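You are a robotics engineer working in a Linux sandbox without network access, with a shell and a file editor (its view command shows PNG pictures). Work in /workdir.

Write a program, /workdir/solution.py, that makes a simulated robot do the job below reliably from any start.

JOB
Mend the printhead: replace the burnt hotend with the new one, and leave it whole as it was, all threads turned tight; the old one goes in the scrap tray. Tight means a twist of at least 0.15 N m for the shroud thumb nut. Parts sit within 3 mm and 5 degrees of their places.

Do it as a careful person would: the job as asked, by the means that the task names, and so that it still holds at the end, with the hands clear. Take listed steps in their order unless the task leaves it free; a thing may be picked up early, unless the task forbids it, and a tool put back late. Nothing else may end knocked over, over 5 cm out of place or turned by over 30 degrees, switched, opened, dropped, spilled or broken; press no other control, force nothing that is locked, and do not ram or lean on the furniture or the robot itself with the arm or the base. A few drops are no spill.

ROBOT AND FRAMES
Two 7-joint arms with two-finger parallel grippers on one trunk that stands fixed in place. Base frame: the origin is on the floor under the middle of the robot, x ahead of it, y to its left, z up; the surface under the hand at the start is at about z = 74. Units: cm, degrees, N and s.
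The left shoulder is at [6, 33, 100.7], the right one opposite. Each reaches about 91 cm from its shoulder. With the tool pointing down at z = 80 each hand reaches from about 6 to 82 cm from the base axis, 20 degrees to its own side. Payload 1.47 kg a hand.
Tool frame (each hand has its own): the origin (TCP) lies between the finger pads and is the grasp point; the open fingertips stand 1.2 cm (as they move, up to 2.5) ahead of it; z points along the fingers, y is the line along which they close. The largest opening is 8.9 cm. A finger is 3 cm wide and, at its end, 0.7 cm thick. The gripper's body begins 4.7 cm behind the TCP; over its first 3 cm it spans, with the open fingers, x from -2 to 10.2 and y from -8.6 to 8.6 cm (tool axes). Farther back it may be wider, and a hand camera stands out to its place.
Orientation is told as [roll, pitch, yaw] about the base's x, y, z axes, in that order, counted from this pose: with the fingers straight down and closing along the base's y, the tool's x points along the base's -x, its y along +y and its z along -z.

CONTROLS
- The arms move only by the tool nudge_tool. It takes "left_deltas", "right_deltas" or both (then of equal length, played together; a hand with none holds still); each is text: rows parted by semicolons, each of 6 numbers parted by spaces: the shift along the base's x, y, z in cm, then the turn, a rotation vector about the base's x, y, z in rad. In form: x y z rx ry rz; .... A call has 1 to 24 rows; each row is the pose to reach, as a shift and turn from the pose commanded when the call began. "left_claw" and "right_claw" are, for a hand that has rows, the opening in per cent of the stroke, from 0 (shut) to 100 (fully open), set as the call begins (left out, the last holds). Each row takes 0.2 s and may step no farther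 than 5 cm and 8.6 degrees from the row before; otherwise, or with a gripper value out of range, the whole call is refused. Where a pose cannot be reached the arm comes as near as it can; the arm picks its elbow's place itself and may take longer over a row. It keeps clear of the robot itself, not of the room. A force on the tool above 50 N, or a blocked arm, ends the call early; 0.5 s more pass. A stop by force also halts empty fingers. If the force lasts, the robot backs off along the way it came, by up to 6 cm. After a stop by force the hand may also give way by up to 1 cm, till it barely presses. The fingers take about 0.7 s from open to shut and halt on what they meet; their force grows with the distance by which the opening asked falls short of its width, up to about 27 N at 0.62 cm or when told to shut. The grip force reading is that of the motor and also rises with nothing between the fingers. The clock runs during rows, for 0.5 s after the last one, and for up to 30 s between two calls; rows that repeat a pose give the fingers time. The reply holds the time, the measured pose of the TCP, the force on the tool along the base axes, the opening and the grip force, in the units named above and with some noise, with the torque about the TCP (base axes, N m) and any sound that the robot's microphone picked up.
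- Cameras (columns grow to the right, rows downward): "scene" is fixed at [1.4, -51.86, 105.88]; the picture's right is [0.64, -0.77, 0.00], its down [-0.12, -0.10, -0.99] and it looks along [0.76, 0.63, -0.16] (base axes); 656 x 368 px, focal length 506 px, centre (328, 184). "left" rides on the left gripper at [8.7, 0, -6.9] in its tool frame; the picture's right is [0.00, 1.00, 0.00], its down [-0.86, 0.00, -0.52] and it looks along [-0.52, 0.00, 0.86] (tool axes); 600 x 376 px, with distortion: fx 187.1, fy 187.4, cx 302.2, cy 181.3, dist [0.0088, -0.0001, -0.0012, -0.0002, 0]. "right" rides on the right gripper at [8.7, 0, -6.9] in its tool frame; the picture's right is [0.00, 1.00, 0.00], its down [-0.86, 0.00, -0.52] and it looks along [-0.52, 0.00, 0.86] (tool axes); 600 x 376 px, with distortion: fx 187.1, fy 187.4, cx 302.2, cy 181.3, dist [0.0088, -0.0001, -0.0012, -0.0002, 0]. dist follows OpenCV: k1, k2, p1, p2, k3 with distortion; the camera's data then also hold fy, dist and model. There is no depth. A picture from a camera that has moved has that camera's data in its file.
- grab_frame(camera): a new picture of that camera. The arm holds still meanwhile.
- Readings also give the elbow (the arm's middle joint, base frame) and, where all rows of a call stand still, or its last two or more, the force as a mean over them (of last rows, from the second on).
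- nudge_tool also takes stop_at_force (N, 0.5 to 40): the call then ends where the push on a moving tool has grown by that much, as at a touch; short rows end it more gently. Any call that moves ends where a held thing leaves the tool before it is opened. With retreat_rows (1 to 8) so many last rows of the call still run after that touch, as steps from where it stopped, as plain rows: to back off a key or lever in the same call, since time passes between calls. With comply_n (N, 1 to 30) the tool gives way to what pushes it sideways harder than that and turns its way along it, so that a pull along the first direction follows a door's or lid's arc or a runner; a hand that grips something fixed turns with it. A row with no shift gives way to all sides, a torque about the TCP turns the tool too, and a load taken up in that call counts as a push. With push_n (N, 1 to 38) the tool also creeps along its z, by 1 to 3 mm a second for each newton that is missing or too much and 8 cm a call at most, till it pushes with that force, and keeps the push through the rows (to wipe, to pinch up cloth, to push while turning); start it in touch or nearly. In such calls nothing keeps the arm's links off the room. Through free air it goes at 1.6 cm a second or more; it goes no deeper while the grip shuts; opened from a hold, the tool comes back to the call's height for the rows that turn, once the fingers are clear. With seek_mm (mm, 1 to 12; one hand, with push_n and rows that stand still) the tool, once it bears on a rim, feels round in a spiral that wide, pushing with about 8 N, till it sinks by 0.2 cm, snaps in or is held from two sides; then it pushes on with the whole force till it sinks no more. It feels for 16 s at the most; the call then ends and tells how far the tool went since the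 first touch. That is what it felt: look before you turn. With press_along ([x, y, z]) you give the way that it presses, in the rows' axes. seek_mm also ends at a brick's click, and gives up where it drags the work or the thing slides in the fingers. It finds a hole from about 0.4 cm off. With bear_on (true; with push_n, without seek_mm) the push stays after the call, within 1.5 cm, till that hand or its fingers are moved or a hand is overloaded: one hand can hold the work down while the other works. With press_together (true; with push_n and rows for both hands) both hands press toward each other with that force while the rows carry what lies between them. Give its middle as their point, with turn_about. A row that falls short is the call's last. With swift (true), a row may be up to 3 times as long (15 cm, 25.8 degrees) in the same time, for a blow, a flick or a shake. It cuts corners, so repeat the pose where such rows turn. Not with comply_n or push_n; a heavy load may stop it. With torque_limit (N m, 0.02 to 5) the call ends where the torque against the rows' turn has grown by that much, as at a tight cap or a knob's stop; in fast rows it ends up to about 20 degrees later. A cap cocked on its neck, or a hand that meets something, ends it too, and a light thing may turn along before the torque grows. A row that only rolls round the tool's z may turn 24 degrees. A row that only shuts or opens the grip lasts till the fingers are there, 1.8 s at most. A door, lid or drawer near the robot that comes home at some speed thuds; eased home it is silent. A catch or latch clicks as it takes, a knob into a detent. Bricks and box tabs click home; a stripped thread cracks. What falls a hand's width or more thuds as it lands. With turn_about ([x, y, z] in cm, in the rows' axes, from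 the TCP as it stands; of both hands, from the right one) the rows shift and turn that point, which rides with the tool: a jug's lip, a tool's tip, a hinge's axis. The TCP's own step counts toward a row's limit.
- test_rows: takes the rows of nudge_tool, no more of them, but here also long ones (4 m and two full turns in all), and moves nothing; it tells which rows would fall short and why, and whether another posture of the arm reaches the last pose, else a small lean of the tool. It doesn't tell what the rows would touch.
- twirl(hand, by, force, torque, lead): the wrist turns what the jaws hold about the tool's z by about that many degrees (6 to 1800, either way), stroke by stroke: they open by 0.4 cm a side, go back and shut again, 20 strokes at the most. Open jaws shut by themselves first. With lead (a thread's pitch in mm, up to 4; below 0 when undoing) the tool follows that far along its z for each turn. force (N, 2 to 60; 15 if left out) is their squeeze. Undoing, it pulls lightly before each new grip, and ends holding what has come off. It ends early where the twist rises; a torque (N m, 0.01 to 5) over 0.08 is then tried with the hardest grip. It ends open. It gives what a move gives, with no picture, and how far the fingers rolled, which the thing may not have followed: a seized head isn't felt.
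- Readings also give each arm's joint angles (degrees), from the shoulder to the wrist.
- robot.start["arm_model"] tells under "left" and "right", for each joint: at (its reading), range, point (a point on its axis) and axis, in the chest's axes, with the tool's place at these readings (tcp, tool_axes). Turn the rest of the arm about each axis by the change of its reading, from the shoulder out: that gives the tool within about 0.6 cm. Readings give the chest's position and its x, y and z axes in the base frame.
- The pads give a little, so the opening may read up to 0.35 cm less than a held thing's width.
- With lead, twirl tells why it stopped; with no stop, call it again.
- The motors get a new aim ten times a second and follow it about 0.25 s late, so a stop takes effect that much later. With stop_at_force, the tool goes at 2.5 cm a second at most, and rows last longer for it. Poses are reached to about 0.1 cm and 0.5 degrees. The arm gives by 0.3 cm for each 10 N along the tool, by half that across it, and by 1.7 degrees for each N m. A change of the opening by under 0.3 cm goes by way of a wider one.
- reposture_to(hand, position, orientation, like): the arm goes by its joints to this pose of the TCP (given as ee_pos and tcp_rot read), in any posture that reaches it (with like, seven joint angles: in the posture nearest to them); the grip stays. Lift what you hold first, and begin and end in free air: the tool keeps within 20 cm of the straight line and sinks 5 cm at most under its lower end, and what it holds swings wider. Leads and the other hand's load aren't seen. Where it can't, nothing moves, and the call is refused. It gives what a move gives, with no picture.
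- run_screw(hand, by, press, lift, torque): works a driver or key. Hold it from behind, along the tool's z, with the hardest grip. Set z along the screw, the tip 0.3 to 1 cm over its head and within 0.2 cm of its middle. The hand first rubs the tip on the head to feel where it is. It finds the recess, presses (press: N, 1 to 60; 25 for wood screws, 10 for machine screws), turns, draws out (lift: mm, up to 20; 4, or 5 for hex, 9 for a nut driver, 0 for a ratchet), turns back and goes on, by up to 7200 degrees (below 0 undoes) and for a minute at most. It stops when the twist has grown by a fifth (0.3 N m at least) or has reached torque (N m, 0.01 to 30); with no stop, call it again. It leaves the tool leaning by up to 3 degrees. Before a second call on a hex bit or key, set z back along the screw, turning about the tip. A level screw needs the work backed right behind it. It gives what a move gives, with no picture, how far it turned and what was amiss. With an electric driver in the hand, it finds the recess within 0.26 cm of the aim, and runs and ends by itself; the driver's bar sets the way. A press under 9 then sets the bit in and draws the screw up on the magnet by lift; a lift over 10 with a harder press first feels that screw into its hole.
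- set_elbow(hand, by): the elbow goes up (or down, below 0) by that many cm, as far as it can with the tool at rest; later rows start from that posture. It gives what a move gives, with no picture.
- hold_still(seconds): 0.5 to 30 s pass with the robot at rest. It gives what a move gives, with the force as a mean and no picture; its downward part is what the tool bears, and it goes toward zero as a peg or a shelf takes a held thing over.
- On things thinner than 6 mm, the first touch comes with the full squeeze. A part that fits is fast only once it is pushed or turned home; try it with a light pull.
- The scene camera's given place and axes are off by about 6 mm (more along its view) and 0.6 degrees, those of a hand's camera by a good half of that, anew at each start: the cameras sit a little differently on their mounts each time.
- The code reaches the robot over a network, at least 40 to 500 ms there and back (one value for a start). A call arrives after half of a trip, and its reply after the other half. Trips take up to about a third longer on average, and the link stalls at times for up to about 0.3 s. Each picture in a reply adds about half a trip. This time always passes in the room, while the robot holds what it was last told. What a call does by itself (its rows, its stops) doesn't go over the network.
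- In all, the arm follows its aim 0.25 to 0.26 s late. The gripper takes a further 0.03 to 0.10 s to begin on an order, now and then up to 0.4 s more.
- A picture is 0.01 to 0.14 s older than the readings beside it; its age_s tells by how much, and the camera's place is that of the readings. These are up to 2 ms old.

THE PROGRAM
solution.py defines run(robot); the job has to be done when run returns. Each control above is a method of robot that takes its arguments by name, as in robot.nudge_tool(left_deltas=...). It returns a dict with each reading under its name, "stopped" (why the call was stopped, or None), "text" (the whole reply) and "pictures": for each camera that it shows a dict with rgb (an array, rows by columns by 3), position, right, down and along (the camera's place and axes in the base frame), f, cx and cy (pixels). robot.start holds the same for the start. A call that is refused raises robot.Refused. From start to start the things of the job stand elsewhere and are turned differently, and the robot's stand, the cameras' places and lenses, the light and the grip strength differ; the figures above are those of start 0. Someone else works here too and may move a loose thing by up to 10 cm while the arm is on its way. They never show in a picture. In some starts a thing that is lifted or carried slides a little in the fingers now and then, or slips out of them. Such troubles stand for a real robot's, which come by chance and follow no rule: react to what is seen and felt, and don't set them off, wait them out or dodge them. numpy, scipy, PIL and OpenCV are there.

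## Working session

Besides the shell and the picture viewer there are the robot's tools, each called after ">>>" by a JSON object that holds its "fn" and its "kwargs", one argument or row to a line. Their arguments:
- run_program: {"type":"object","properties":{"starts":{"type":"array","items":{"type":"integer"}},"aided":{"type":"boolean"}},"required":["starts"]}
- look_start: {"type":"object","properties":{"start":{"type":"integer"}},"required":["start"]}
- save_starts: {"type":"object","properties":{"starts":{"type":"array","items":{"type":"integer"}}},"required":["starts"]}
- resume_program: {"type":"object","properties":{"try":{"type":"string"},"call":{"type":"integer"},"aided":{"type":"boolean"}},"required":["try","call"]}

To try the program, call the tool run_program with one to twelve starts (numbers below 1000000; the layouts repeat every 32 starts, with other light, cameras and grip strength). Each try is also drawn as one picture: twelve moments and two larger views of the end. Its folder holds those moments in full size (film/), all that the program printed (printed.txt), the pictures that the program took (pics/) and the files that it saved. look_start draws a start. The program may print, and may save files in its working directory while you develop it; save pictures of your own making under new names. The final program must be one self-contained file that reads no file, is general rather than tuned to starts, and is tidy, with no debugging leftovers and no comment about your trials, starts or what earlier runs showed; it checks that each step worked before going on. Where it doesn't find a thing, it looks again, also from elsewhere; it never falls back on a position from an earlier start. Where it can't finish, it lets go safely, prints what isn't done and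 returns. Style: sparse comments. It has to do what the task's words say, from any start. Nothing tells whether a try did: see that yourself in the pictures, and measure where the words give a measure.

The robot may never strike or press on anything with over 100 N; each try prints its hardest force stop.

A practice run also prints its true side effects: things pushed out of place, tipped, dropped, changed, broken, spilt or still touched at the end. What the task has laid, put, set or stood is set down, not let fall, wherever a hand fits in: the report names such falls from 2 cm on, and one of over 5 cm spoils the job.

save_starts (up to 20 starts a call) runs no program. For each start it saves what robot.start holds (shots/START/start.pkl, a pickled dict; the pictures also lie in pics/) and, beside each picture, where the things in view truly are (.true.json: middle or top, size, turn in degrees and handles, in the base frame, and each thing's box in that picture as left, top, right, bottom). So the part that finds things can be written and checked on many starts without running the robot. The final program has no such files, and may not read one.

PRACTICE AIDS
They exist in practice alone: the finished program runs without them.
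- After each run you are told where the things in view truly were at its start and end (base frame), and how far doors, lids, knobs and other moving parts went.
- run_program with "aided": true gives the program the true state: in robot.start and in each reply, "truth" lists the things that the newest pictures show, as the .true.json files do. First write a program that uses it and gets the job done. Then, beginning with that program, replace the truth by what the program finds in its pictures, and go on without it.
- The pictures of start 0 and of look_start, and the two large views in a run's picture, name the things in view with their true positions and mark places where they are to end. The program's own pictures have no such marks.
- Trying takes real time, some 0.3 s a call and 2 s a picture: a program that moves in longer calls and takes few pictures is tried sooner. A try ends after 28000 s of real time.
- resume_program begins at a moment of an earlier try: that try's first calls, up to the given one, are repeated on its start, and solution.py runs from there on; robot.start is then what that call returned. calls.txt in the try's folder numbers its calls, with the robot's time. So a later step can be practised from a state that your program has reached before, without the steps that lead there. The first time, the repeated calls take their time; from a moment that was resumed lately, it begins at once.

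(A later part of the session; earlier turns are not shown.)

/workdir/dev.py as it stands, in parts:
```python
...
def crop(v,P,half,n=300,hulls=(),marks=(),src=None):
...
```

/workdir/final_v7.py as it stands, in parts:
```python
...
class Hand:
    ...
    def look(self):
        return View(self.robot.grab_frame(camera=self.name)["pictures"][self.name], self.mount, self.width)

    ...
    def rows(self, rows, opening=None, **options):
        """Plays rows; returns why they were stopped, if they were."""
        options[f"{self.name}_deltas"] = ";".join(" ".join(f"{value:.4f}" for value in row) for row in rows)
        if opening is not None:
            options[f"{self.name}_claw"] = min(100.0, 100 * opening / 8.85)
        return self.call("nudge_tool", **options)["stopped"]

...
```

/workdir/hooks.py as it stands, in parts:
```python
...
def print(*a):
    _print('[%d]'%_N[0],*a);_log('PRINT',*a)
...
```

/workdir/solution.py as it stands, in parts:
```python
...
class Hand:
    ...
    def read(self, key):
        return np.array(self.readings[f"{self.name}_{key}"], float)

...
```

```bash
cd /workdir; python3 - <<'E'
import glob
for d in sorted(glob.glob('runs/03[689]_start*')):
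    L=[l.split() for l in open(d+'/calls.txt')]
    groups=[];prev=-9
    for l in L:
        if l[-1]=='twirl':
            n=int(l[0])
            if n==prev+1: groups[-1]+=1
            else: groups.append(1)
            prev=n
    print(d[5:],groups,end='; ')
E
echo; grep -n "" runs/039_start227/calls.txt | sed -n 100,150p | cut -d: -f2 | sed 's/nudge_tool/n/; s/grab_frame/LOOK/' | tr '\n' ';'; ls runs/039_start227/pics | grep png | tr '\n' ' '
```

```text
036_start200 [3, 3, 2, 3]; 036_start201 [3, 3, 3, 2]; 036_start202 [3, 3, 3, 2]; 036_start203 [3, 3, 2, 3]; 036_start204 [3, 3, 3, 3]; 036_start205 [3, 3, 4, 3]; 036_start206 [3, 3, 3, 2]; 036_start207 [3, 3, 3, 3]; 036_start208 [3, 3, 3, 3]; 036_start209 [3, 3, 3, 3]; 036_start210 [3, 3, 3, 3]; 036_start211 [3, 3, 3, 3]; 038_start212 [3, 3, 3, 3]; 038_start213 [3, 3, 3, 2]; 038_start214 [3, 3, 2, 3]; 038_start215 [3, 3, 2, 3]; 038_start216 [3, 3, 3, 3]; 038_start217 [3, 3, 3, 2]; 038_start218 [3, 3, 3, 3]; 038_start219 [3, 3, 2, 3]; 038_start220 [3, 3, 2, 2]; 038_start221 [3, 3, 3, 3]; 038_start222 [3, 3, 3, 3]; 038_start223 [3, 3, 3, 2]; 039_start224 [3, 3, 3, 3]; 039_start225 [3, 3, 3, 4]; 039_start226 [3, 3, 3, 3]; 039_start227 [3, 3, 3, 3]; 039_start228 [3, 3, 2, 2]; 039_start229 [3, 3, 2, 2]; 039_start230 [3, 3, 3, 2]; 039_start231 [3, 3, 2, 3]; 039_start232 [3, 3, 2, 3]; 039_start233 [3, 3, 3, 2]; 039_start234 [3, 3, 2, 3]; 039_start235 [3, 3, 2, 3]; 
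100 552.1 s n;101 554.9 s n;102 556.4 s n;103 556.8 s LOOK;104 562.1 s n;105 565.0 s n;106 565.5 s LOOK;107 566.9 s n;108 568.0 s n;109 569.1 s n;110 571.4 s n;111 575.5 s n;112 577.3 s n;113 580.1 s n;114 583.2 s n;115 587.8 s n;116 589.9 s n;117 592.8 s n;118 594.3 s n;119 596.2 s n;120 596.6 s LOOK;121 599.3 s n;122 599.7 s LOOK;123 602.1 s n;124 602.5 s LOOK;125 606.7 s n;126 607.1 s LOOK;127 611.2 s n;128 611.6 s LOOK;129 619.9 s n;130 621.7 s n;131 622.1 s LOOK;132 623.9 s n;133 626.6 s n;134 628.3 s n;135 628.7 s LOOK;136 633.7 s n;137 634.2 s LOOK;138 635.6 s n;139 636.7 s n;140 637.8 s n;141 639.0 s n;142 641.5 s n;143 645.2 s n;144 647.1 s n;145 651.4 s n;146 653.4 s n;147 655.1 s n;148 655.5 s LOOK;149 658.4 s n;150 658.8 s LOOK;000_left.png 000_right.png 000_scene.png 006_left.png 007_right.png 012_left.png 015_left.png 017_left.png 020_left.png 022_left.png 025_left.png 044_left.png 065_left.png 076_left.png 097_right.png 103_right.png 110_right.png 111_right.png 117_left.png 122_left.png 125_left.png 140_left.png 142_left.png 144_left.png 146_left.png 148_left.png 152_left.png 156_left.png 158_left.png 170_left.png 172_left.png 176_left.png 178_left.png 184_left.png 186_left.png 191_left.png 193_left.png 206_left.png 208_left.png 215_left.png 217_left.png 230_left.png 
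```

```bash
cd /workdir && python3 - <<'E'
from PIL import Image, ImageDraw
names=['117','122','125','140','152','156','158','170']
W,H=400,400
im=Image.new('RGB',(W*4,H*2))
for i,n in enumerate(names):
    p=Image.open(f'runs/039_start227/pics/{n}_left.png').convert('RGB').crop((200,110,400,310)).resize((W,H),Image.LANCZOS)
    ImageDraw.Draw(p).text((4,4),n,fill=(255,255,0))
    im.paste(p,(i%4*W,i//4*H))
im.save('v/a.png')
E
```

```text
(no output)
```

View /workdir/v/a.png

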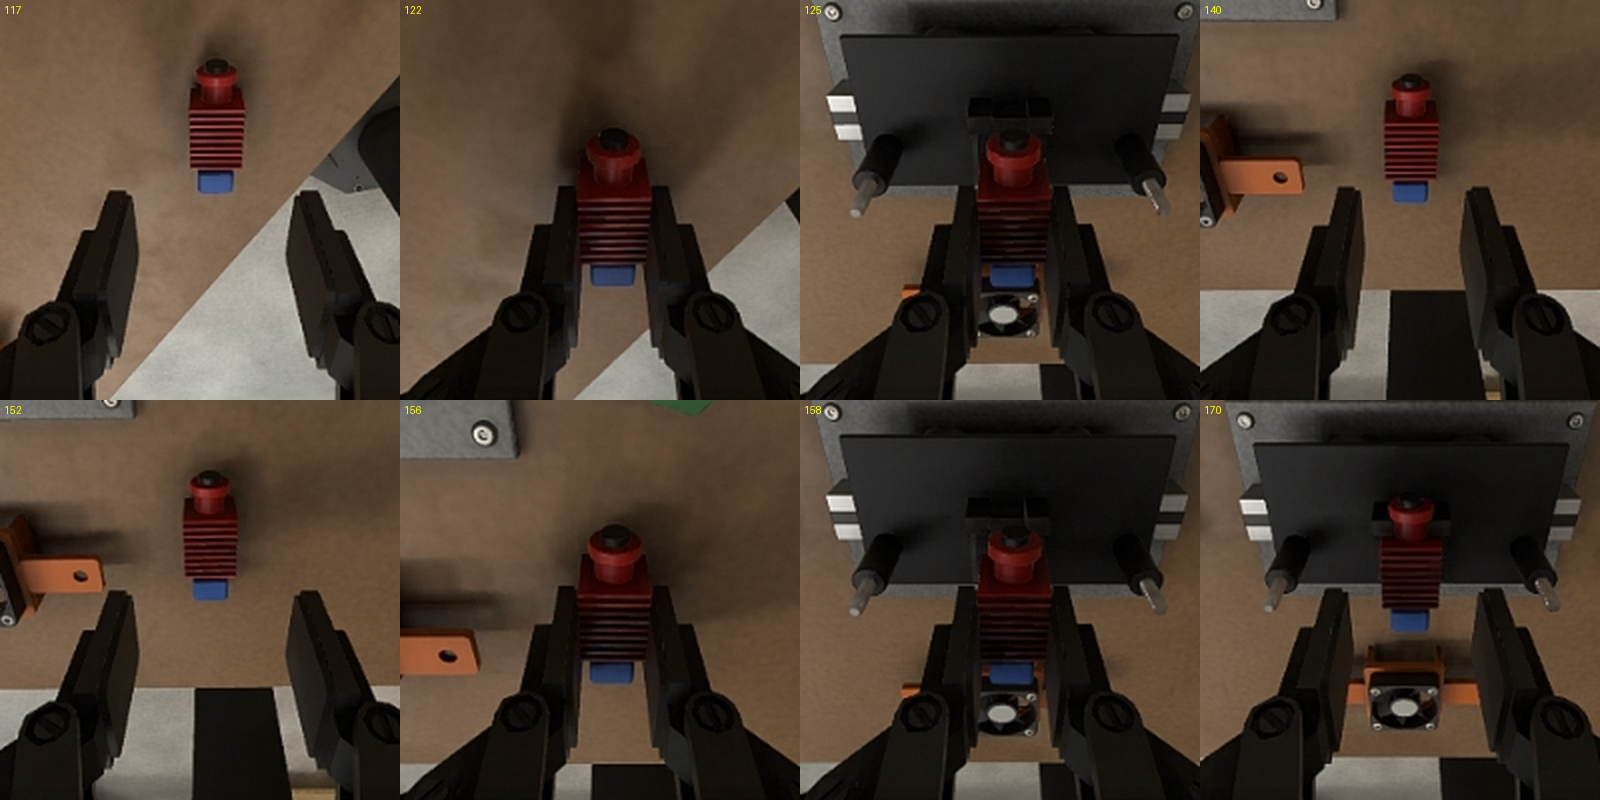

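>>> {"fn": "run_program", "kwargs": {
  "starts": [1300,1301,1302,1303,1304,1305,1306,1307,1308,1309,1310,1311],
  "aided": false
}}

```text
start 1300: the program ran to its end; ended at 913 s after 152 calls; force stops 0; side effects: none; picture: runs/040_start1300/film.png
truly, at the start (base frame, cm): new hotend middle [60.0, 26.9, 75.1], turned -157.0 degrees; fan shroud middle [71.5, 20.5, 79.1], turned -90.0 degrees; shroud thumb nut middle [71.5, 25.3, 80.4], turned -90.0 degrees; shroud thumb nut middle [71.5, 15.7, 80.4], turned -90.0 degrees; burnt hotend middle [71.2, 20.5, 78.0], turned -90.0 degrees; scrap top [64.8, 1.3, 74.4], turned -59.0 degrees; scrap tray middle [64.8, 1.3, 75.4], turned -59.0 degrees
truly, at the end (base frame, cm): new hotend middle [71.2, 20.5, 78.0], turned -90.0 degrees; fan shroud middle [71.5, 20.4, 79.1], turned -90.0 degrees; shroud thumb nut middle [71.5, 25.3, 80.4], turned -114.0 degrees; shroud thumb nut middle [71.5, 15.7, 80.4], turned -93.0 degrees; burnt hotend middle [64.4, 0.9, 75.5], turned -75.0 degrees; scrap top [64.8, 1.3, 74.4], turned -59.0 degrees
Trying again: the fan shroud slipped out of the fingers.
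The printhead is mended.

start 1301: the program ran to its end; ended at 988 s after 174 calls; force stops 0; side effects: none; picture: runs/040_start1301/film.png
truly, at the start (base frame, cm): new hotend middle [70.3, 0.5, 75.2], turned 19.0 degrees; fan shroud middle [66.5, 10.5, 79.1], turned -90.0 degrees; shroud thumb nut middle [66.5, 15.3, 80.4], turned -90.0 degrees; shroud thumb nut middle [66.5, 5.7, 80.4], turned -90.0 degrees; burnt hotend middle [66.2, 10.5, 78.0], turned -90.0 degrees; scrap top [75.4, -13.9, 74.4], turned -115.0 degrees; scrap tray middle [75.4, -13.9, 75.4], turned -115.0 degrees
truly, at the end (base frame, cm): new hotend middle [66.2, 10.5, 78.0], turned -90.0 degrees; fan shroud middle [66.5, 10.4, 79.1], turned -90.0 degrees; shroud thumb nut middle [66.5, 15.3, 80.4], turned -110.0 degrees; shroud thumb nut middle [66.5, 5.7, 80.4], turned -93.0 degrees; burnt hotend middle [74.9, -14.1, 75.5], turned -90.0 degrees; scrap top [75.4, -13.9, 74.4], turned -115.0 degrees
The printhead is mended.

start 1302: the program ran to its end; ended at 1036 s after 192 calls; force stops 0; side effects: none; picture: runs/040_start1302/film.png
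truly, at the start (base frame, cm): new hotend middle [62.5, -5.3, 75.1], turned -98.0 degrees; fan shroud middle [66.5, 10.5, 79.1], turned -90.0 degrees; shroud thumb nut middle [66.5, 15.3, 80.4], turned -90.0 degrees; shroud thumb nut middle [66.5, 5.7, 80.4], turned -90.0 degrees; burnt hotend middle [66.2, 10.5, 78.0], turned -90.0 degrees; scrap top [84.1, -8.5, 74.4], turned -88.0 degrees; leaflet middle [82.2, 26.0, 87.3], turned -85.0 degrees
truly, at the end (base frame, cm): new hotend middle [66.2, 10.5, 78.0], turned -90.0 degrees; fan shroud middle [66.5, 10.4, 79.1], turned -90.0 degrees; shroud thumb nut middle [66.5, 15.3, 80.4], turned -104.0 degrees; shroud thumb nut middle [66.5, 5.7, 80.4], turned -90.0 degrees; burnt hotend middle [83.9, -8.8, 75.5], turned -90.0 degrees; scrap top [84.1, -8.5, 74.4], turned -88.0 degrees; stepper driver module middle [44.2, 60.0, 75.9], turned -90.0 degrees; stepper driver module middle [48.4, 60.0, 75.9], turned 90.0 degrees
Trying again: the thumb nut slipped out of the fingers.
The printhead is mended.

start 1303: the program ran to its end; ended at 943 s after 141 calls; force stops 0; side effects: none; picture: runs/040_start1303/film.png
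truly, at the start (base frame, cm): new hotend middle [55.5, 4.8, 75.1], turned -92.0 degrees; fan shroud middle [66.5, 10.5, 79.1], turned -90.0 degrees; shroud thumb nut middle [66.5, 15.3, 80.4], turned -90.0 degrees; shroud thumb nut middle [66.5, 5.7, 80.4], turned -90.0 degrees; burnt hotend middle [66.2, 10.5, 78.0], turned -90.0 degrees; scrap top [60.3, -14.5, 74.4], turned -39.0 degrees; scrap tray middle [60.3, -14.5, 75.4], turned -39.0 degrees
truly, at the end (base frame, cm): new hotend middle [66.2, 10.5, 78.0], turned -90.0 degrees; fan shroud middle [66.5, 10.4, 79.1], turned -90.0 degrees; shroud thumb nut middle [66.5, 15.3, 80.4], turned -90.0 degrees; shroud thumb nut middle [66.5, 5.7, 80.4], turned -91.0 degrees; burnt hotend middle [59.1, -14.0, 75.5], turned -45.0 degrees; scrap top [60.3, -14.5, 74.4], turned -39.0 degrees; scrap tray middle [60.3, -14.5, 75.4], turned -39.0 degrees; stepper driver module middle [44.2, 60.0, 75.9], turned -90.0 degrees; stepper driver module middle [48.4, 60.0, 75.9], turned 90.0 degrees
The printhead is mended.

start 1304: the program ran to its end; ended at 943 s after 168 calls; force stops 0; side effects: none; picture: runs/040_start1304/film.png
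truly, at the start (base frame, cm): new hotend middle [59.7, -1.7, 75.1], turned -30.0 degrees; fan shroud middle [71.5, 20.5, 79.1], turned -90.0 degrees; shroud thumb nut middle [71.5, 25.3, 80.4], turned -90.0 degrees; shroud thumb nut middle [71.5, 15.7, 80.4], turned -90.0 degrees; burnt hotend middle [71.2, 20.5, 78.0], turned -90.0 degrees; scrap top [75.2, 1.4, 74.4], turned 101.0 degrees; stepper driver module middle [49.2, 70.0, 75.9], turned -90.0 degrees; stepper driver module middle [53.4, 70.0, 75.9], turned 90.0 degrees; flat fuse middle [57.6, 70.0, 75.7], turned -90.0 degrees; scrap tray middle [75.2, 1.4, 75.4], turned 101.0 degrees; stepper driver module middle [49.2, 74.5, 75.9], turned 90.0 degrees; stepper driver module middle [53.4, 74.5, 75.9], turned -90.0 degrees; bed relay middle [57.6, 74.5, 76.0], turned -90.0 degrees; terminal plug middle [61.8, 74.5, 75.8], turned -90.0 degrees
truly, at the end (base frame, cm): new hotend middle [71.2, 20.6, 78.0], turned -90.0 degrees; fan shroud middle [71.5, 20.4, 79.1], turned -90.0 degrees; shroud thumb nut middle [71.5, 25.3, 80.4], turned -93.0 degrees; shroud thumb nut middle [71.5, 15.7, 80.4], turned -94.0 degrees; burnt hotend middle [75.5, 0.9, 75.5], turned 30.0 degrees; scrap top [75.2, 1.4, 74.4], turned 101.0 degrees
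Trying again: the new hotend is not where it was.
The printhead is mended.

start 1305: the program ran to its end; ended at 1027 s after 207 calls; force stops 0; side effects: none; picture: runs/040_start1305/film.png
truly, at the start (base frame, cm): new hotend middle [58.4, -4.6, 75.1], turned -65.0 degrees; fan shroud middle [71.5, 20.5, 79.1], turned -90.0 degrees; shroud thumb nut middle [71.5, 25.3, 80.4], turned -90.0 degrees; shroud thumb nut middle [71.5, 15.7, 80.4], turned -90.0 degrees; burnt hotend middle [71.2, 20.5, 78.0], turned -90.0 degrees; scrap top [77.4, -1.8, 74.4], turned -128.0 degrees
truly, at the end (base frame, cm): new hotend middle [71.2, 20.5, 78.0], turned -90.0 degrees; fan shroud middle [71.5, 20.4, 79.1], turned -90.0 degrees; shroud thumb nut middle [71.5, 25.3, 80.4], turned 80.0 degrees; shroud thumb nut middle [71.5, 15.7, 80.4], turned -86.0 degrees; burnt hotend middle [76.2, -3.0, 75.5], turned -105.0 degrees; scrap top [77.4, -1.8, 74.4], turned -128.0 degrees
Trying again: the thumb nut slipped out of the fingers.
Trying again: the new hotend slipped out of the fingers.
The printhead is mended.

start 1306: the program ran to its end; ended at 1046 s after 221 calls; force stops 0; side effects: none; picture: runs/040_start1306/film.png
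truly, at the start (base frame, cm): new hotend middle [63.7, 33.2, 75.1], turned 53.0 degrees; fan shroud middle [71.5, 20.5, 79.1], turned -90.0 degrees; shroud thumb nut middle [71.5, 25.3, 80.4], turned -90.0 degrees; shroud thumb nut middle [71.5, 15.7, 80.4], turned -90.0 degrees; burnt hotend middle [71.2, 20.5, 78.0], turned -90.0 degrees; scrap top [63.6, 1.6, 74.4], turned 153.0 degrees; scrap tray middle [63.6, 1.6, 75.4], turned 153.0 degrees
truly, at the end (base frame, cm): new hotend middle [71.2, 20.5, 78.0], turned 0.0 degrees; fan shroud middle [71.5, 20.4, 79.1], turned -90.0 degrees; shroud thumb nut middle [71.5, 25.3, 80.4], turned -99.0 degrees; shroud thumb nut middle [71.5, 15.7, 80.4], turned -110.0 degrees; burnt hotend middle [63.4, 1.8, 75.5], turned -120.0 degrees; scrap top [63.6, 1.6, 74.4], turned 153.0 degrees
Trying again: the thumb nut slipped out of the fingers.
Trying again: the new hotend slipped out of the fingers.
Trying again: the thumb nut is not yet in hand.
The printhead is mended.

start 1307: the program ran to its end; ended at 897 s after 157 calls; force stops 0; side effects: none; picture: runs/040_start1307/film.png
truly, at the start (base frame, cm): new hotend middle [65.0, 24.8, 75.1], turned 12.0 degrees; fan shroud middle [66.5, 10.5, 79.1], turned -90.0 degrees; shroud thumb nut middle [66.5, 15.3, 80.4], turned -90.0 degrees; shroud thumb nut middle [66.5, 5.7, 80.4], turned -90.0 degrees; burnt hotend middle [66.2, 10.5, 78.0], turned -90.0 degrees; scrap top [75.8, -13.8, 74.4], turned -119.0 degrees; scrap tray middle [75.8, -13.8, 75.4], turned -119.0 degrees
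truly, at the end (base frame, cm): new hotend middle [66.2, 10.5, 78.0], turned -90.0 degrees; fan shroud middle [66.5, 10.4, 79.1], turned -90.0 degrees; shroud thumb nut middle [66.5, 15.3, 80.4], turned -94.0 degrees; shroud thumb nut middle [66.5, 5.7, 80.4], turned -92.0 degrees; burnt hotend middle [74.8, -14.7, 75.5], turned -135.0 degrees; scrap top [75.8, -13.8, 74.4], turned -119.0 degrees; stepper driver module middle [44.2, 60.0, 75.9], turned -90.0 degrees; stepper driver module middle [48.4, 60.0, 75.9], turned 90.0 degrees; stepper driver module middle [44.2, 64.5, 75.9], turned 90.0 degrees; stepper driver module middle [48.4, 64.5, 75.9], turned -90.0 degrees
The printhead is mended.

start 1308: the program ran to its end; ended at 919 s after 146 calls; force stops 0; side effects: none; picture: runs/040_start1308/film.png
truly, at the start (base frame, cm): new hotend middle [56.6, 4.9, 75.1], turned -137.0 degrees; fan shroud middle [66.5, 15.5, 79.1], turned -90.0 degrees; shroud thumb nut middle [66.5, 20.3, 80.4], turned -90.0 degrees; shroud thumb nut middle [66.5, 10.7, 80.4], turned -90.0 degrees; burnt hotend middle [66.2, 15.5, 78.0], turned -90.0 degrees; scrap top [69.7, -7.6, 74.4], turned -91.0 degrees
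truly, at the end (base frame, cm): new hotend middle [66.2, 15.5, 78.0], turned -90.0 degrees; fan shroud middle [66.5, 15.4, 79.1], turned -90.0 degrees; shroud thumb nut middle [66.5, 20.3, 80.4], turned -99.0 degrees; shroud thumb nut middle [66.5, 10.7, 80.4], turned -91.0 degrees; burnt hotend middle [69.6, -7.3, 75.5], turned -165.0 degrees; scrap top [69.7, -7.6, 74.4], turned -91.0 degrees
The printhead is mended.

start 1309: the program ran to its end; ended at 875 s after 139 calls; force stops 0; side effects: none; picture: runs/040_start1309/film.png
truly, at the start (base frame, cm): new hotend middle [49.0, -14.3, 75.1], turned -179.0 degrees; fan shroud middle [66.5, 5.5, 79.1], turned -90.0 degrees; shroud thumb nut middle [66.5, 10.3, 80.4], turned -90.0 degrees; shroud thumb nut middle [66.5, 0.7, 80.4], turned -90.0 degrees; burnt hotend middle [66.2, 5.5, 78.0], turned -90.0 degrees; scrap top [61.4, -11.5, 74.4], turned 82.0 degrees; scrap tray middle [61.4, -11.5, 75.4], turned 82.0 degrees
truly, at the end (base frame, cm): new hotend middle [66.2, 5.5, 78.0], turned -90.0 degrees; fan shroud middle [66.5, 5.4, 79.1], turned -90.0 degrees; shroud thumb nut middle [66.5, 10.3, 80.4], turned -89.0 degrees; shroud thumb nut middle [66.5, 0.7, 80.4], turned -82.0 degrees; burnt hotend middle [60.9, -11.6, 75.5], turned -90.0 degrees; scrap top [61.4, -11.5, 74.4], turned 82.0 degrees; scrap tray middle [61.4, -11.5, 75.4], turned 82.0 degrees
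The printhead is mended.

start 1310: the program ran to its end; ended at 926 s after 158 calls; force stops 0; side effects: none; picture: runs/040_start1310/film.png
truly, at the start (base frame, cm): new hotend middle [63.8, 33.5, 75.1], turned 50.0 degrees; fan shroud middle [66.5, 20.5, 79.1], turned -90.0 degrees; shroud thumb nut middle [66.5, 25.3, 80.4], turned -90.0 degrees; shroud thumb nut middle [66.5, 15.7, 80.4], turned -90.0 degrees; burnt hotend middle [66.2, 20.5, 78.0], turned -90.0 degrees; scrap top [78.9, -2.8, 74.4], turned -70.0 degrees; stepper driver module middle [48.4, 70.0, 75.9], turned 90.0 degrees; stepper driver module middle [44.2, 70.0, 75.9], turned -90.0 degrees; flat fuse middle [52.6, 70.0, 75.7], turned -90.0 degrees; scrap tray middle [78.9, -2.8, 75.4], turned -70.0 degrees
truly, at the end (base frame, cm): new hotend middle [66.2, 20.5, 78.0], turned -90.0 degrees; fan shroud middle [66.5, 20.4, 79.1], turned -90.0 degrees; shroud thumb nut middle [66.5, 25.3, 80.4], turned -91.0 degrees; shroud thumb nut middle [66.5, 15.7, 80.4], turned 165.0 degrees; burnt hotend middle [79.4, -3.3, 75.5], turned 45.0 degrees; scrap top [78.9, -2.8, 74.4], turned -70.0 degrees; bed carriage middle [58.0, -57.5, 74.9], turned -88.0 degrees
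The printhead is mended.

start 1311: the program ran to its end; ended at 928 s after 167 calls; force stops 0; side effects: none; picture: runs/040_start1311/film.png
truly, at the start (base frame, cm): new hotend middle [74.7, 5.3, 75.1], turned 146.0 degrees; fan shroud middle [66.5, 5.5, 79.1], turned -90.0 degrees; shroud thumb nut middle [66.5, 10.3, 80.4], turned -90.0 degrees; shroud thumb nut middle [66.5, 0.7, 80.4], turned -90.0 degrees; burnt hotend middle [66.2, 5.5, 78.0], turned -90.0 degrees; scrap top [57.5, -17.2, 74.4], turned -76.0 degrees; scrap tray middle [57.5, -17.2, 75.4], turned -76.0 degrees; stepper driver module middle [44.2, 55.0, 75.9], turned -90.0 degrees; stepper driver module middle [48.4, 55.0, 75.9], turned 90.0 degrees
truly, at the end (base frame, cm): new hotend middle [66.2, 5.5, 78.0], turned -90.0 degrees; fan shroud middle [66.5, 5.4, 79.1], turned -90.0 degrees; shroud thumb nut middle [66.5, 10.3, 80.4], turned -87.0 degrees; shroud thumb nut middle [66.5, 0.7, 80.4], turned -88.0 degrees; burnt hotend middle [57.1, -17.4, 75.5], turned -90.0 degrees; scrap top [57.5, -17.2, 74.4], turned -76.0 degrees; scrap tray middle [57.5, -17.2, 75.4], turned -76.0 degrees
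The printhead is mended.
```

```bash
cd /workdir; python3 - <<'E'
from PIL import Image, ImageDraw
import glob
fs=sorted(glob.glob('runs/040_start1306/pics/*_left.png'))
fs=fs[-30:-6]
W,H=300,300
im=Image.new('RGB',(W*6,H*4))
for i,f in enumerate(fs):
    p=Image.open(f).convert('RGB').crop((190,70,410,290)).resize((W,H),Image.LANCZOS)
    ImageDraw.Draw(p).text((4,4),f[-12:-9],fill=(255,255,0))
    im.paste(p,(i%6*W,i//6*H))
im.save('v/a.png')
E
```

```text
(no output)
```

View /workdir/v/a.png

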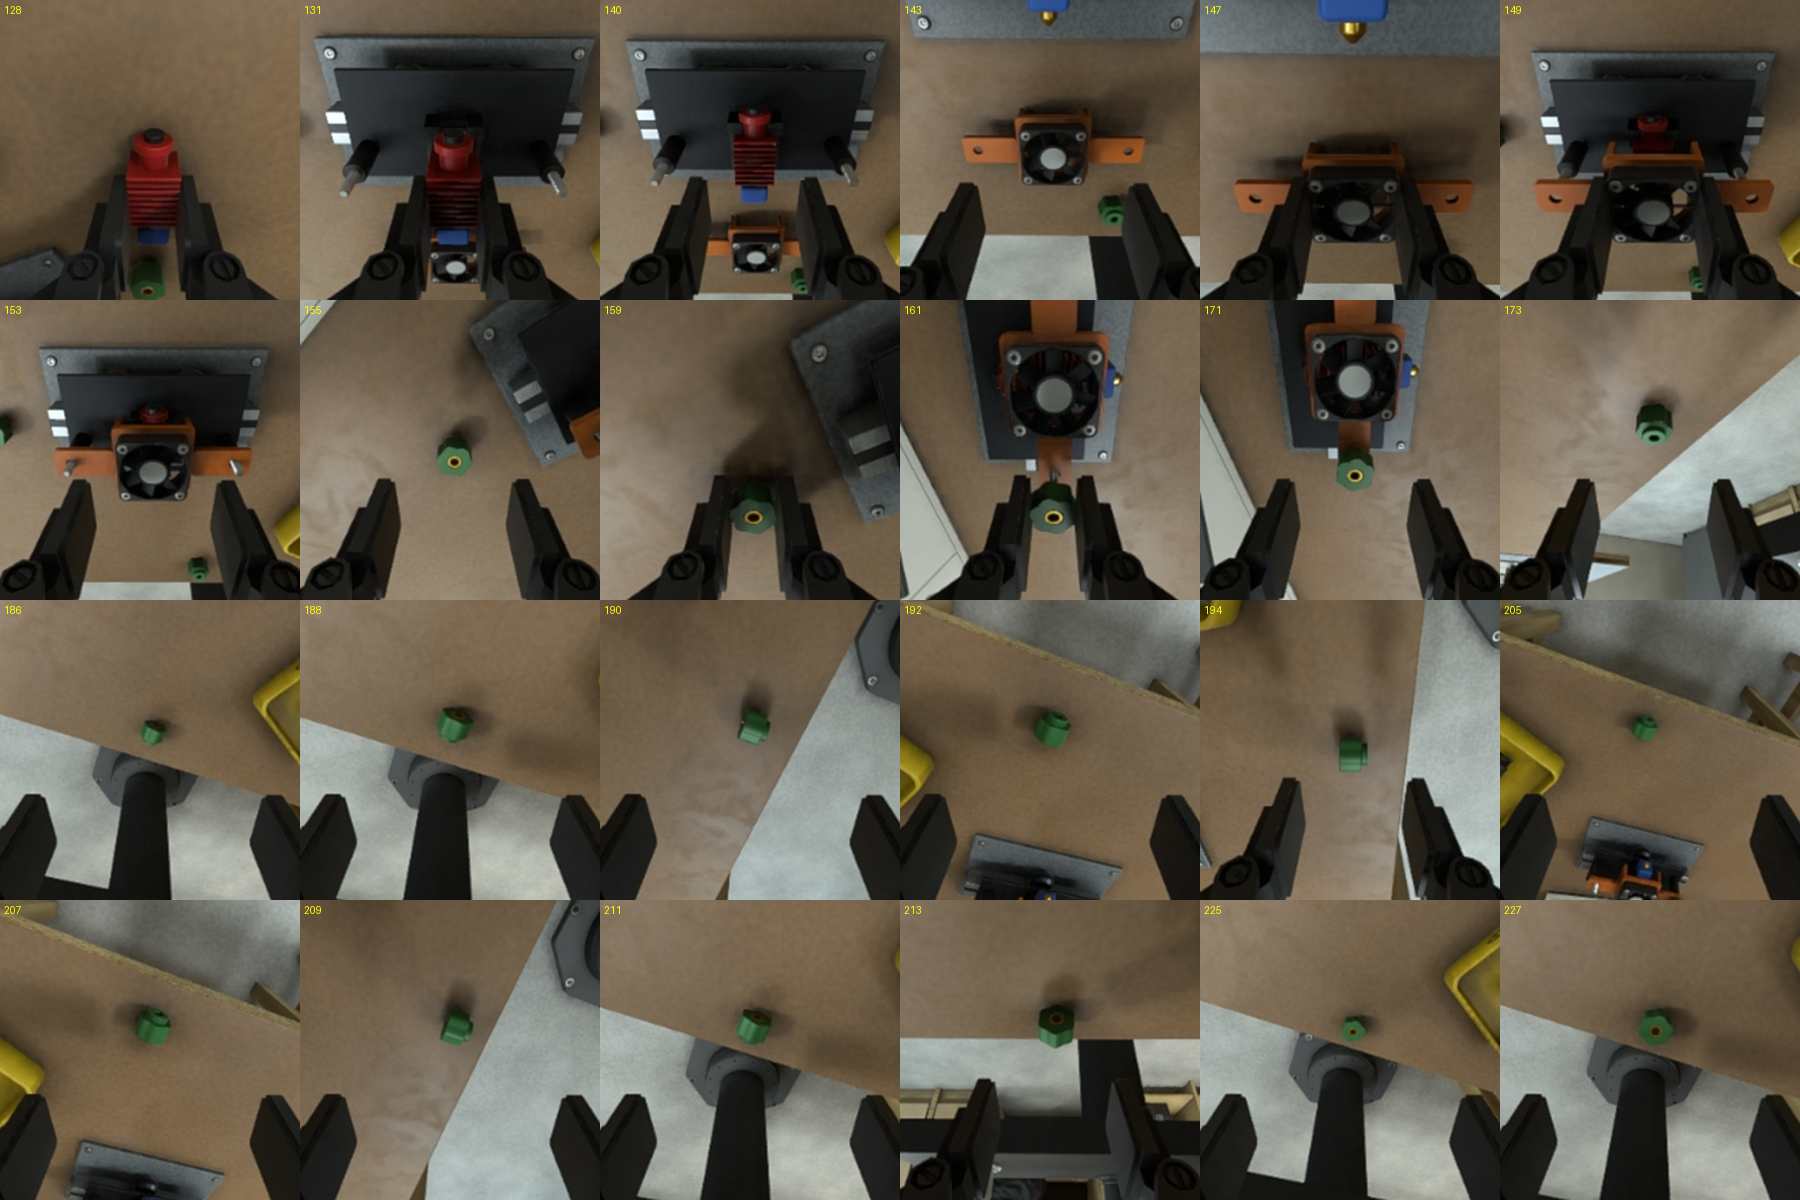

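>>> {"fn": "run_program", "kwargs": {
  "starts": [52012,52013,52014,52015,52016,52017,52018,52019,52005,52006,52008,52011],
  "aided": false
}}

```text
start 52012: the program ran to its end; ended at 893 s after 137 calls; force stops 0; side effects: none; picture: runs/041_start52012/film.png
truly, at the start (base frame, cm): new hotend middle [61.0, 24.5, 75.1], turned -146.0 degrees; fan shroud middle [66.5, 10.5, 79.1], turned -90.0 degrees; shroud thumb nut middle [66.5, 15.3, 80.4], turned -90.0 degrees; shroud thumb nut middle [66.5, 5.7, 80.4], turned -90.0 degrees; burnt hotend middle [66.2, 10.5, 78.0], turned -90.0 degrees; scrap top [61.5, -8.1, 74.4], turned 170.0 degrees; scrap tray middle [61.5, -8.1, 75.4], turned 170.0 degrees
truly, at the end (base frame, cm): new hotend middle [66.2, 10.5, 78.0], turned -90.0 degrees; fan shroud middle [66.5, 10.4, 79.1], turned -90.0 degrees; shroud thumb nut middle [66.5, 15.3, 80.4], turned -83.0 degrees; shroud thumb nut middle [66.5, 5.7, 80.4], turned -98.0 degrees; burnt hotend middle [61.4, -8.4, 75.5], turned -30.0 degrees; scrap top [61.5, -8.1, 74.4], turned 170.0 degrees; stepper driver module middle [44.2, 60.0, 75.9], turned -90.0 degrees; stepper driver module middle [48.4, 60.0, 75.9], turned 90.0 degrees; scrap tray middle [61.5, -8.1, 75.4], turned 170.0 degrees; stepper driver module middle [48.4, 64.5, 75.9], turned -90.0 degrees
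The printhead is mended.

start 52013: the program ran to its end; ended at 994 s after 189 calls; force stops 0; side effects: none; picture: runs/041_start52013/film.png
truly, at the start (base frame, cm): new hotend middle [60.4, -8.1, 75.1], turned 0.0 degrees; fan shroud middle [66.5, 5.5, 79.1], turned -90.0 degrees; shroud thumb nut middle [66.5, 10.3, 80.4], turned -90.0 degrees; shroud thumb nut middle [66.5, 0.7, 80.4], turned -90.0 degrees; burnt hotend middle [66.2, 5.5, 78.0], turned -90.0 degrees; scrap top [72.7, -17.5, 74.4], turned -95.0 degrees; scrap tray middle [72.7, -17.5, 75.4], turned -95.0 degrees
truly, at the end (base frame, cm): new hotend middle [66.2, 5.5, 78.0], turned -90.0 degrees; fan shroud middle [66.5, 5.4, 79.1], turned -90.0 degrees; shroud thumb nut middle [66.5, 10.3, 80.4], turned -93.0 degrees; shroud thumb nut middle [66.5, 0.7, 80.4], turned -90.0 degrees; burnt hotend middle [72.3, -17.7, 75.5], turned -90.0 degrees; scrap top [72.7, -17.5, 74.4], turned -95.0 degrees
Trying again: the new hotend is not where it was.
The printhead is mended.

start 52014: the program ran to its end; ended at 1066 s after 232 calls; force stops 0; side effects: none; picture: runs/041_start52014/film.png
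truly, at the start (base frame, cm): new hotend middle [63.8, 24.7, 75.1], turned -160.0 degrees; fan shroud middle [66.5, 10.5, 79.1], turned -90.0 degrees; shroud thumb nut middle [66.5, 15.3, 80.4], turned -90.0 degrees; shroud thumb nut middle [66.5, 5.7, 80.4], turned -90.0 degrees; burnt hotend middle [66.2, 10.5, 78.0], turned -90.0 degrees; scrap top [65.6, -16.7, 74.4], turned -158.0 degrees; scrap tray middle [65.6, -16.7, 75.4], turned -158.0 degrees; stepper driver module middle [44.2, 60.0, 75.9], turned -90.0 degrees; stepper driver module middle [48.4, 60.0, 75.9], turned 90.0 degrees; flat fuse middle [52.6, 60.0, 75.7], turned -90.0 degrees
truly, at the end (base frame, cm): new hotend middle [66.2, 10.5, 78.0], turned 180.0 degrees; fan shroud middle [66.5, 10.4, 79.1], turned -90.0 degrees; shroud thumb nut middle [66.5, 15.3, 80.4], turned -84.0 degrees; shroud thumb nut middle [66.5, 5.7, 80.4], turned -92.0 degrees; burnt hotend middle [65.8, -16.3, 75.5], turned 180.0 degrees; scrap top [65.6, -16.7, 74.4], turned -158.0 degrees; stepper driver module middle [44.2, 60.0, 75.9], turned -90.0 degrees; stepper driver module middle [48.4, 60.0, 75.9], turned 90.0 degrees; scrap tray middle [65.6, -16.7, 75.4], turned -158.0 degrees; stepper driver module middle [44.2, 64.5, 75.9], turned 90.0 degrees; stepper driver module middle [48.4, 64.5, 75.9], turned -90.0 degrees
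Trying again: the new hotend slipped out of the fingers.
Trying again: the fan shroud has shifted in the fingers.
Trying again: the fan shroud has shifted in the fingers.
The printhead is mended.

start 52015: the program ran to its end; ended at 955 s after 170 calls; force stops 0; side effects: none; picture: runs/041_start52015/film.png
truly, at the start (base frame, cm): new hotend middle [52.8, -1.5, 75.1], turned 108.0 degrees; fan shroud middle [66.5, 5.5, 79.1], turned -90.0 degrees; shroud thumb nut middle [66.5, 10.3, 80.4], turned -90.0 degrees; shroud thumb nut middle [66.5, 0.7, 80.4], turned -90.0 degrees; burnt hotend middle [66.2, 5.5, 78.0], turned -90.0 degrees; scrap top [64.4, -13.8, 74.4], turned -81.0 degrees
truly, at the end (base frame, cm): new hotend middle [66.2, 5.5, 78.0], turned -90.0 degrees; fan shroud middle [66.5, 5.4, 79.1], turned -90.0 degrees; shroud thumb nut middle [66.5, 10.3, 80.4], turned -83.0 degrees; shroud thumb nut middle [66.5, 0.7, 80.4], turned -90.0 degrees; burnt hotend middle [64.6, -14.5, 75.5], turned 0.0 degrees; scrap top [64.4, -13.8, 74.4], turned -81.0 degrees; stepper driver module middle [44.2, 55.0, 75.9], turned -90.0 degrees; stepper driver module middle [48.4, 55.0, 75.9], turned 90.0 degrees; stepper driver module middle [44.2, 59.5, 75.9], turned 90.0 degrees; stepper driver module middle [48.4, 59.5, 75.9], turned -90.0 degrees; bed relay middle [52.6, 59.5, 76.0], turned -90.0 degrees; scrap tray middle [64.4, -13.8, 75.4], turned -81.0 degrees; stepper driver module middle [44.2, 64.0, 75.9], turned -90.0 degrees; terminal plug middle [56.8, 59.5, 75.8], turned -90.0 degrees
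Trying again: the new hotend has slid in the fingers.
The printhead is mended.

start 52016: the program ran to its end; ended at 874 s after 137 calls; force stops 0; side effects: none; picture: runs/041_start52016/film.png
truly, at the start (base frame, cm): new hotend middle [57.4, 27.3, 75.1], turned -114.0 degrees; fan shroud middle [66.5, 15.5, 79.1], turned -90.0 degrees; shroud thumb nut middle [66.5, 20.3, 80.4], turned -90.0 degrees; shroud thumb nut middle [66.5, 10.7, 80.4], turned -90.0 degrees; burnt hotend middle [66.2, 15.5, 78.0], turned -90.0 degrees; scrap top [57.6, -7.9, 74.4], turned 114.0 degrees; scrap tray middle [57.6, -7.9, 75.4], turned 114.0 degrees
truly, at the end (base frame, cm): new hotend middle [66.2, 15.5, 78.0], turned -90.0 degrees; fan shroud middle [66.5, 15.4, 79.1], turned -90.0 degrees; shroud thumb nut middle [66.5, 20.3, 80.4], turned -91.0 degrees; shroud thumb nut middle [66.5, 10.7, 80.4], turned -96.0 degrees; burnt hotend middle [57.3, -8.0, 75.5], turned -90.0 degrees; scrap top [57.6, -7.9, 74.4], turned 114.0 degrees; scrap tray middle [57.6, -7.9, 75.4], turned 114.0 degrees; stepper driver module middle [44.2, 65.0, 75.9], turned -90.0 degrees; stepper driver module middle [48.4, 65.0, 75.9], turned 90.0 degrees
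The printhead is mended.

start 52017: the program ran to its end; ended at 986 s after 158 calls; force stops 0; side effects: none; picture: runs/041_start52017/film.png
truly, at the start (base frame, cm): new hotend middle [57.0, -3.5, 75.1], turned 41.0 degrees; fan shroud middle [66.5, 0.5, 79.1], turned -90.0 degrees; shroud thumb nut middle [66.5, 5.3, 80.4], turned -90.0 degrees; shroud thumb nut middle [66.5, -4.3, 80.4], turned -90.0 degrees; burnt hotend middle [66.2, 0.5, 78.0], turned -90.0 degrees; scrap top [62.1, -18.3, 74.4], turned -40.0 degrees; scrap tray middle [62.1, -18.3, 75.4], turned -40.0 degrees; stepper driver module middle [44.2, 50.0, 75.9], turned -90.0 degrees; stepper driver module middle [48.4, 50.0, 75.9], turned 90.0 degrees; flat fuse middle [52.6, 50.0, 75.7], turned -90.0 degrees
truly, at the end (base frame, cm): new hotend middle [66.2, 0.6, 78.0], turned -90.0 degrees; fan shroud middle [66.5, 0.4, 79.1], turned -90.0 degrees; shroud thumb nut middle [66.5, 5.3, 80.4], turned -91.0 degrees; shroud thumb nut middle [66.5, -4.3, 80.4], turned -87.0 degrees; burnt hotend middle [61.5, -18.7, 75.5], turned -60.0 degrees; scrap top [62.1, -18.3, 74.4], turned -40.0 degrees; scrap tray middle [62.1, -18.3, 75.4], turned -40.0 degrees
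The printhead is mended.

start 52018: the program ran to its end; ended at 1040 s after 176 calls; force stops 0; side effects: none; picture: runs/041_start52018/film.png
truly, at the start (base frame, cm): new hotend middle [58.6, -18.0, 75.1], turned -102.0 degrees; fan shroud middle [66.5, 0.5, 79.1], turned -90.0 degrees; shroud thumb nut middle [66.5, 5.3, 80.4], turned -90.0 degrees; shroud thumb nut middle [66.5, -4.3, 80.4], turned -90.0 degrees; burnt hotend middle [66.2, 0.5, 78.0], turned -90.0 degrees; scrap top [71.0, -18.9, 74.4], turned -88.0 degrees
truly, at the end (base frame, cm): new hotend middle [66.2, 0.5, 78.0], turned -90.0 degrees; fan shroud middle [66.5, 0.4, 79.1], turned -90.0 degrees; shroud thumb nut middle [66.5, 5.3, 80.4], turned -94.0 degrees; shroud thumb nut middle [66.5, -4.3, 80.4], turned -96.0 degrees; burnt hotend middle [70.5, -18.5, 75.5], turned -90.0 degrees; scrap top [71.0, -18.9, 74.4], turned -88.0 degrees; scrap tray middle [71.0, -18.9, 75.4], turned -88.0 degrees
The printhead is mended.

start 52019: the program ran to its end; ended at 869 s after 135 calls; force stops 0; side effects: none; picture: runs/041_start52019/film.png
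truly, at the start (base frame, cm): new hotend middle [52.0, 9.5, 75.1], turned 144.0 degrees; fan shroud middle [66.5, 10.5, 79.1], turned -90.0 degrees; shroud thumb nut middle [66.5, 15.3, 80.4], turned -90.0 degrees; shroud thumb nut middle [66.5, 5.7, 80.4], turned -90.0 degrees; burnt hotend middle [66.2, 10.5, 78.0], turned -90.0 degrees; scrap top [61.9, -14.5, 74.4], turned -69.0 degrees; stepper driver module middle [48.4, 60.0, 75.9], turned 90.0 degrees; stepper driver module middle [44.2, 60.0, 75.9], turned -90.0 degrees; flat fuse middle [52.6, 60.0, 75.7], turned -90.0 degrees; scrap tray middle [61.9, -14.5, 75.4], turned -69.0 degrees
truly, at the end (base frame, cm): new hotend middle [66.2, 10.5, 78.0], turned -89.0 degrees; fan shroud middle [66.5, 10.4, 79.1], turned -90.0 degrees; shroud thumb nut middle [66.5, 15.3, 80.4], turned -94.0 degrees; shroud thumb nut middle [66.5, 5.7, 80.4], turned -85.0 degrees; burnt hotend middle [61.1, -13.4, 75.5], turned -90.0 degrees; scrap top [61.9, -14.5, 74.4], turned -69.0 degrees; scrap tray middle [61.9, -14.5, 75.4], turned -69.0 degrees
The printhead is mended.

start 52005: the program ran to its end; ended at 925 s after 164 calls; force stops 0; side effects: none; picture: runs/041_start52005/film.png
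truly, at the start (base frame, cm): new hotend middle [59.5, -8.5, 75.1], turned 30.0 degrees; fan shroud middle [71.5, 15.5, 79.1], turned -90.0 degrees; shroud thumb nut middle [71.5, 20.3, 80.4], turned -90.0 degrees; shroud thumb nut middle [71.5, 10.7, 80.4], turned -90.0 degrees; burnt hotend middle [71.2, 15.5, 78.0], turned -90.0 degrees; scrap top [71.1, -1.8, 74.4], turned 107.0 degrees
truly, at the end (base frame, cm): new hotend middle [71.2, 15.5, 78.0], turned -90.0 degrees; fan shroud middle [71.5, 15.4, 79.1], turned -90.0 degrees; shroud thumb nut middle [71.5, 20.3, 80.4], turned -99.0 degrees; shroud thumb nut middle [71.5, 10.7, 80.4], turned -94.0 degrees; burnt hotend middle [70.5, -1.6, 75.5], turned -90.0 degrees; scrap top [71.1, -1.8, 74.4], turned 107.0 degrees
The printhead is mended.

start 52006: the program ran to its end; ended at 967 s after 153 calls; force stops 0; side effects: none; picture: runs/041_start52006/film.png
truly, at the start (base frame, cm): new hotend middle [56.5, -19.3, 75.1], turned 137.0 degrees; fan shroud middle [66.5, 0.5, 79.1], turned -90.0 degrees; shroud thumb nut middle [66.5, 5.3, 80.4], turned -90.0 degrees; shroud thumb nut middle [66.5, -4.3, 80.4], turned -90.0 degrees; burnt hotend middle [66.2, 0.5, 78.0], turned -90.0 degrees; scrap top [75.2, -23.7, 74.4], turned -111.0 degrees; stepper driver module middle [44.2, 50.0, 75.9], turned -90.0 degrees; stepper driver module middle [48.4, 50.0, 75.9], turned 90.0 degrees; flat fuse middle [52.6, 50.0, 75.7], turned -90.0 degrees
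truly, at the end (base frame, cm): new hotend middle [66.2, 0.5, 78.0], turned -90.0 degrees; fan shroud middle [66.5, 0.4, 79.1], turned -90.0 degrees; shroud thumb nut middle [66.5, 5.3, 80.4], turned -86.0 degrees; shroud thumb nut middle [66.5, -4.3, 80.4], turned -93.0 degrees; burnt hotend middle [75.1, -23.8, 75.5], turned -135.0 degrees; scrap top [75.2, -23.7, 74.4], turned -111.0 degrees
The printhead is mended.

start 52008: the program ran to its end; ended at 936 s after 180 calls; force stops 0; side effects: none; picture: runs/041_start52008/film.png
truly, at the start (base frame, cm): new hotend middle [70.5, 6.6, 75.2], turned -169.0 degrees; fan shroud middle [66.5, 15.5, 79.1], turned -90.0 degrees; shroud thumb nut middle [66.5, 20.3, 80.4], turned -90.0 degrees; shroud thumb nut middle [66.5, 10.7, 80.4], turned -90.0 degrees; burnt hotend middle [66.2, 15.5, 78.0], turned -90.0 degrees; scrap top [65.5, -5.5, 74.4], turned -88.0 degrees; scrap tray middle [65.5, -5.5, 75.4], turned -88.0 degrees; stepper driver module middle [48.4, 65.0, 75.9], turned 90.0 degrees; stepper driver module middle [44.2, 65.0, 75.9], turned -90.0 degrees; flat fuse middle [52.6, 65.0, 75.7], turned -90.0 degrees; stepper driver module middle [44.2, 69.5, 75.9], turned 90.0 degrees; stepper driver module middle [48.4, 69.5, 75.9], turned -90.0 degrees; bed relay middle [52.6, 69.5, 76.0], turned -90.0 degrees
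truly, at the end (base frame, cm): new hotend middle [66.2, 15.5, 78.0], turned -90.0 degrees; fan shroud middle [66.5, 15.4, 79.1], turned -90.0 degrees; shroud thumb nut middle [66.5, 20.3, 80.4], turned -94.0 degrees; shroud thumb nut middle [66.5, 10.7, 80.4], turned -97.0 degrees; burnt hotend middle [65.1, -5.6, 75.5], turned -90.0 degrees; scrap top [65.5, -5.5, 74.4], turned -88.0 degrees; stepper driver module middle [44.2, 65.0, 75.9], turned -90.0 degrees; stepper driver module middle [48.4, 65.0, 75.9], turned 90.0 degrees
Trying again: the new hotend does not go into its cradle.
The printhead is mended.

start 52011: the program ran to its end; ended at 1000 s after 171 calls; force stops 0; side effects: none; picture: runs/041_start52011/film.png
truly, at the start (base frame, cm): new hotend middle [61.5, -15.3, 75.1], turned 1.0 degrees; fan shroud middle [66.5, 10.5, 79.1], turned -90.0 degrees; shroud thumb nut middle [66.5, 15.3, 80.4], turned -90.0 degrees; shroud thumb nut middle [66.5, 5.7, 80.4], turned -90.0 degrees; burnt hotend middle [66.2, 10.5, 78.0], turned -90.0 degrees; scrap top [79.9, -9.8, 74.4], turned -120.0 degrees; scrap tray middle [79.9, -9.8, 75.4], turned -120.0 degrees
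truly, at the end (base frame, cm): new hotend middle [66.2, 10.5, 78.0], turned -90.0 degrees; fan shroud middle [66.5, 10.4, 79.1], turned -90.0 degrees; shroud thumb nut middle [66.5, 15.3, 80.4], turned -97.0 degrees; shroud thumb nut middle [66.5, 5.7, 80.4], turned -85.0 degrees; burnt hotend middle [80.1, -9.9, 75.5], turned -105.0 degrees; scrap top [79.9, -9.8, 74.4], turned -120.0 degrees
The printhead is mended.
```

```bash
cd /workdir; python3 - <<'E'
import glob,collections
from PIL import Image, ImageDraw
c=collections.Counter();runs=collections.defaultdict(set);mx=[]
ds=sorted(glob.glob('runs/03[89]_start*')+glob.glob('runs/04[01]_start*'))
for d in ds:
    P=open(d+'/printed.txt').read().splitlines()
    assert P[-1]=='The printhead is mended.',d
    for l in P[:-1]:
        k=next((k for k in ('slipped','shifted','slid','not where','did not get hold','cradle','reach','not yet') if k in l),l)
        k='slid' if k=='shifted' else k
        c[k]+=1;runs[k].add(d)
    groups=[];prev=-9
    for l in (l.split() for l in open(d+'/calls.txt')):
        if l[-1]=='twirl':
            n=int(l[0])
            if n==prev+1: groups[-1]+=1
            else: groups.append(1)
            prev=n
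    if len(groups)!=4 or max(groups[2:])>3: mx.append((d,groups))
    assert open(d+'/solution.py').read()==open('solution.py').read()
print(len(ds),{k:(v,len(runs[k])) for k,v in c.items()});print(mx)
fs=sorted(glob.glob('runs/041_start52014/pics/*_left.png'))[-34:-22]
im=Image.new('RGB',(300*6,300*2))
for i,f in enumerate(fs):
    p=Image.open(f).convert('RGB').crop((190,70,410,290)).resize((300,300),Image.LANCZOS)
    ImageDraw.Draw(p).text((4,4),f[-12:-9],fill=(255,255,0));im.paste(p,(i%6*300,i//6*300))
im.save('v/a.png')
E
cmp solution.py final_v7.py && echo same; grep -n "open(\|pickle\|truth\|import " solution.py
```

```text
48 {'not where': (6, 6), 'slid': (6, 5), 'reach': (1, 1), 'did not get hold': (2, 2), 'slipped': (13, 7), 'cradle': (2, 2), 'not yet': (1, 1)}
[('runs/039_start225', [3, 3, 3, 4]), ('runs/041_start52018', [3, 3, 3, 6])]
same
2:from collections import namedtuple
3:from contextlib import suppress
4:from functools import lru_cache
5:from itertools import combinations, islice, permutations, product
7:import cv2
8:import numpy as np
9:from scipy.optimize import least_squares
10:from scipy.spatial.transform import Rotation
```

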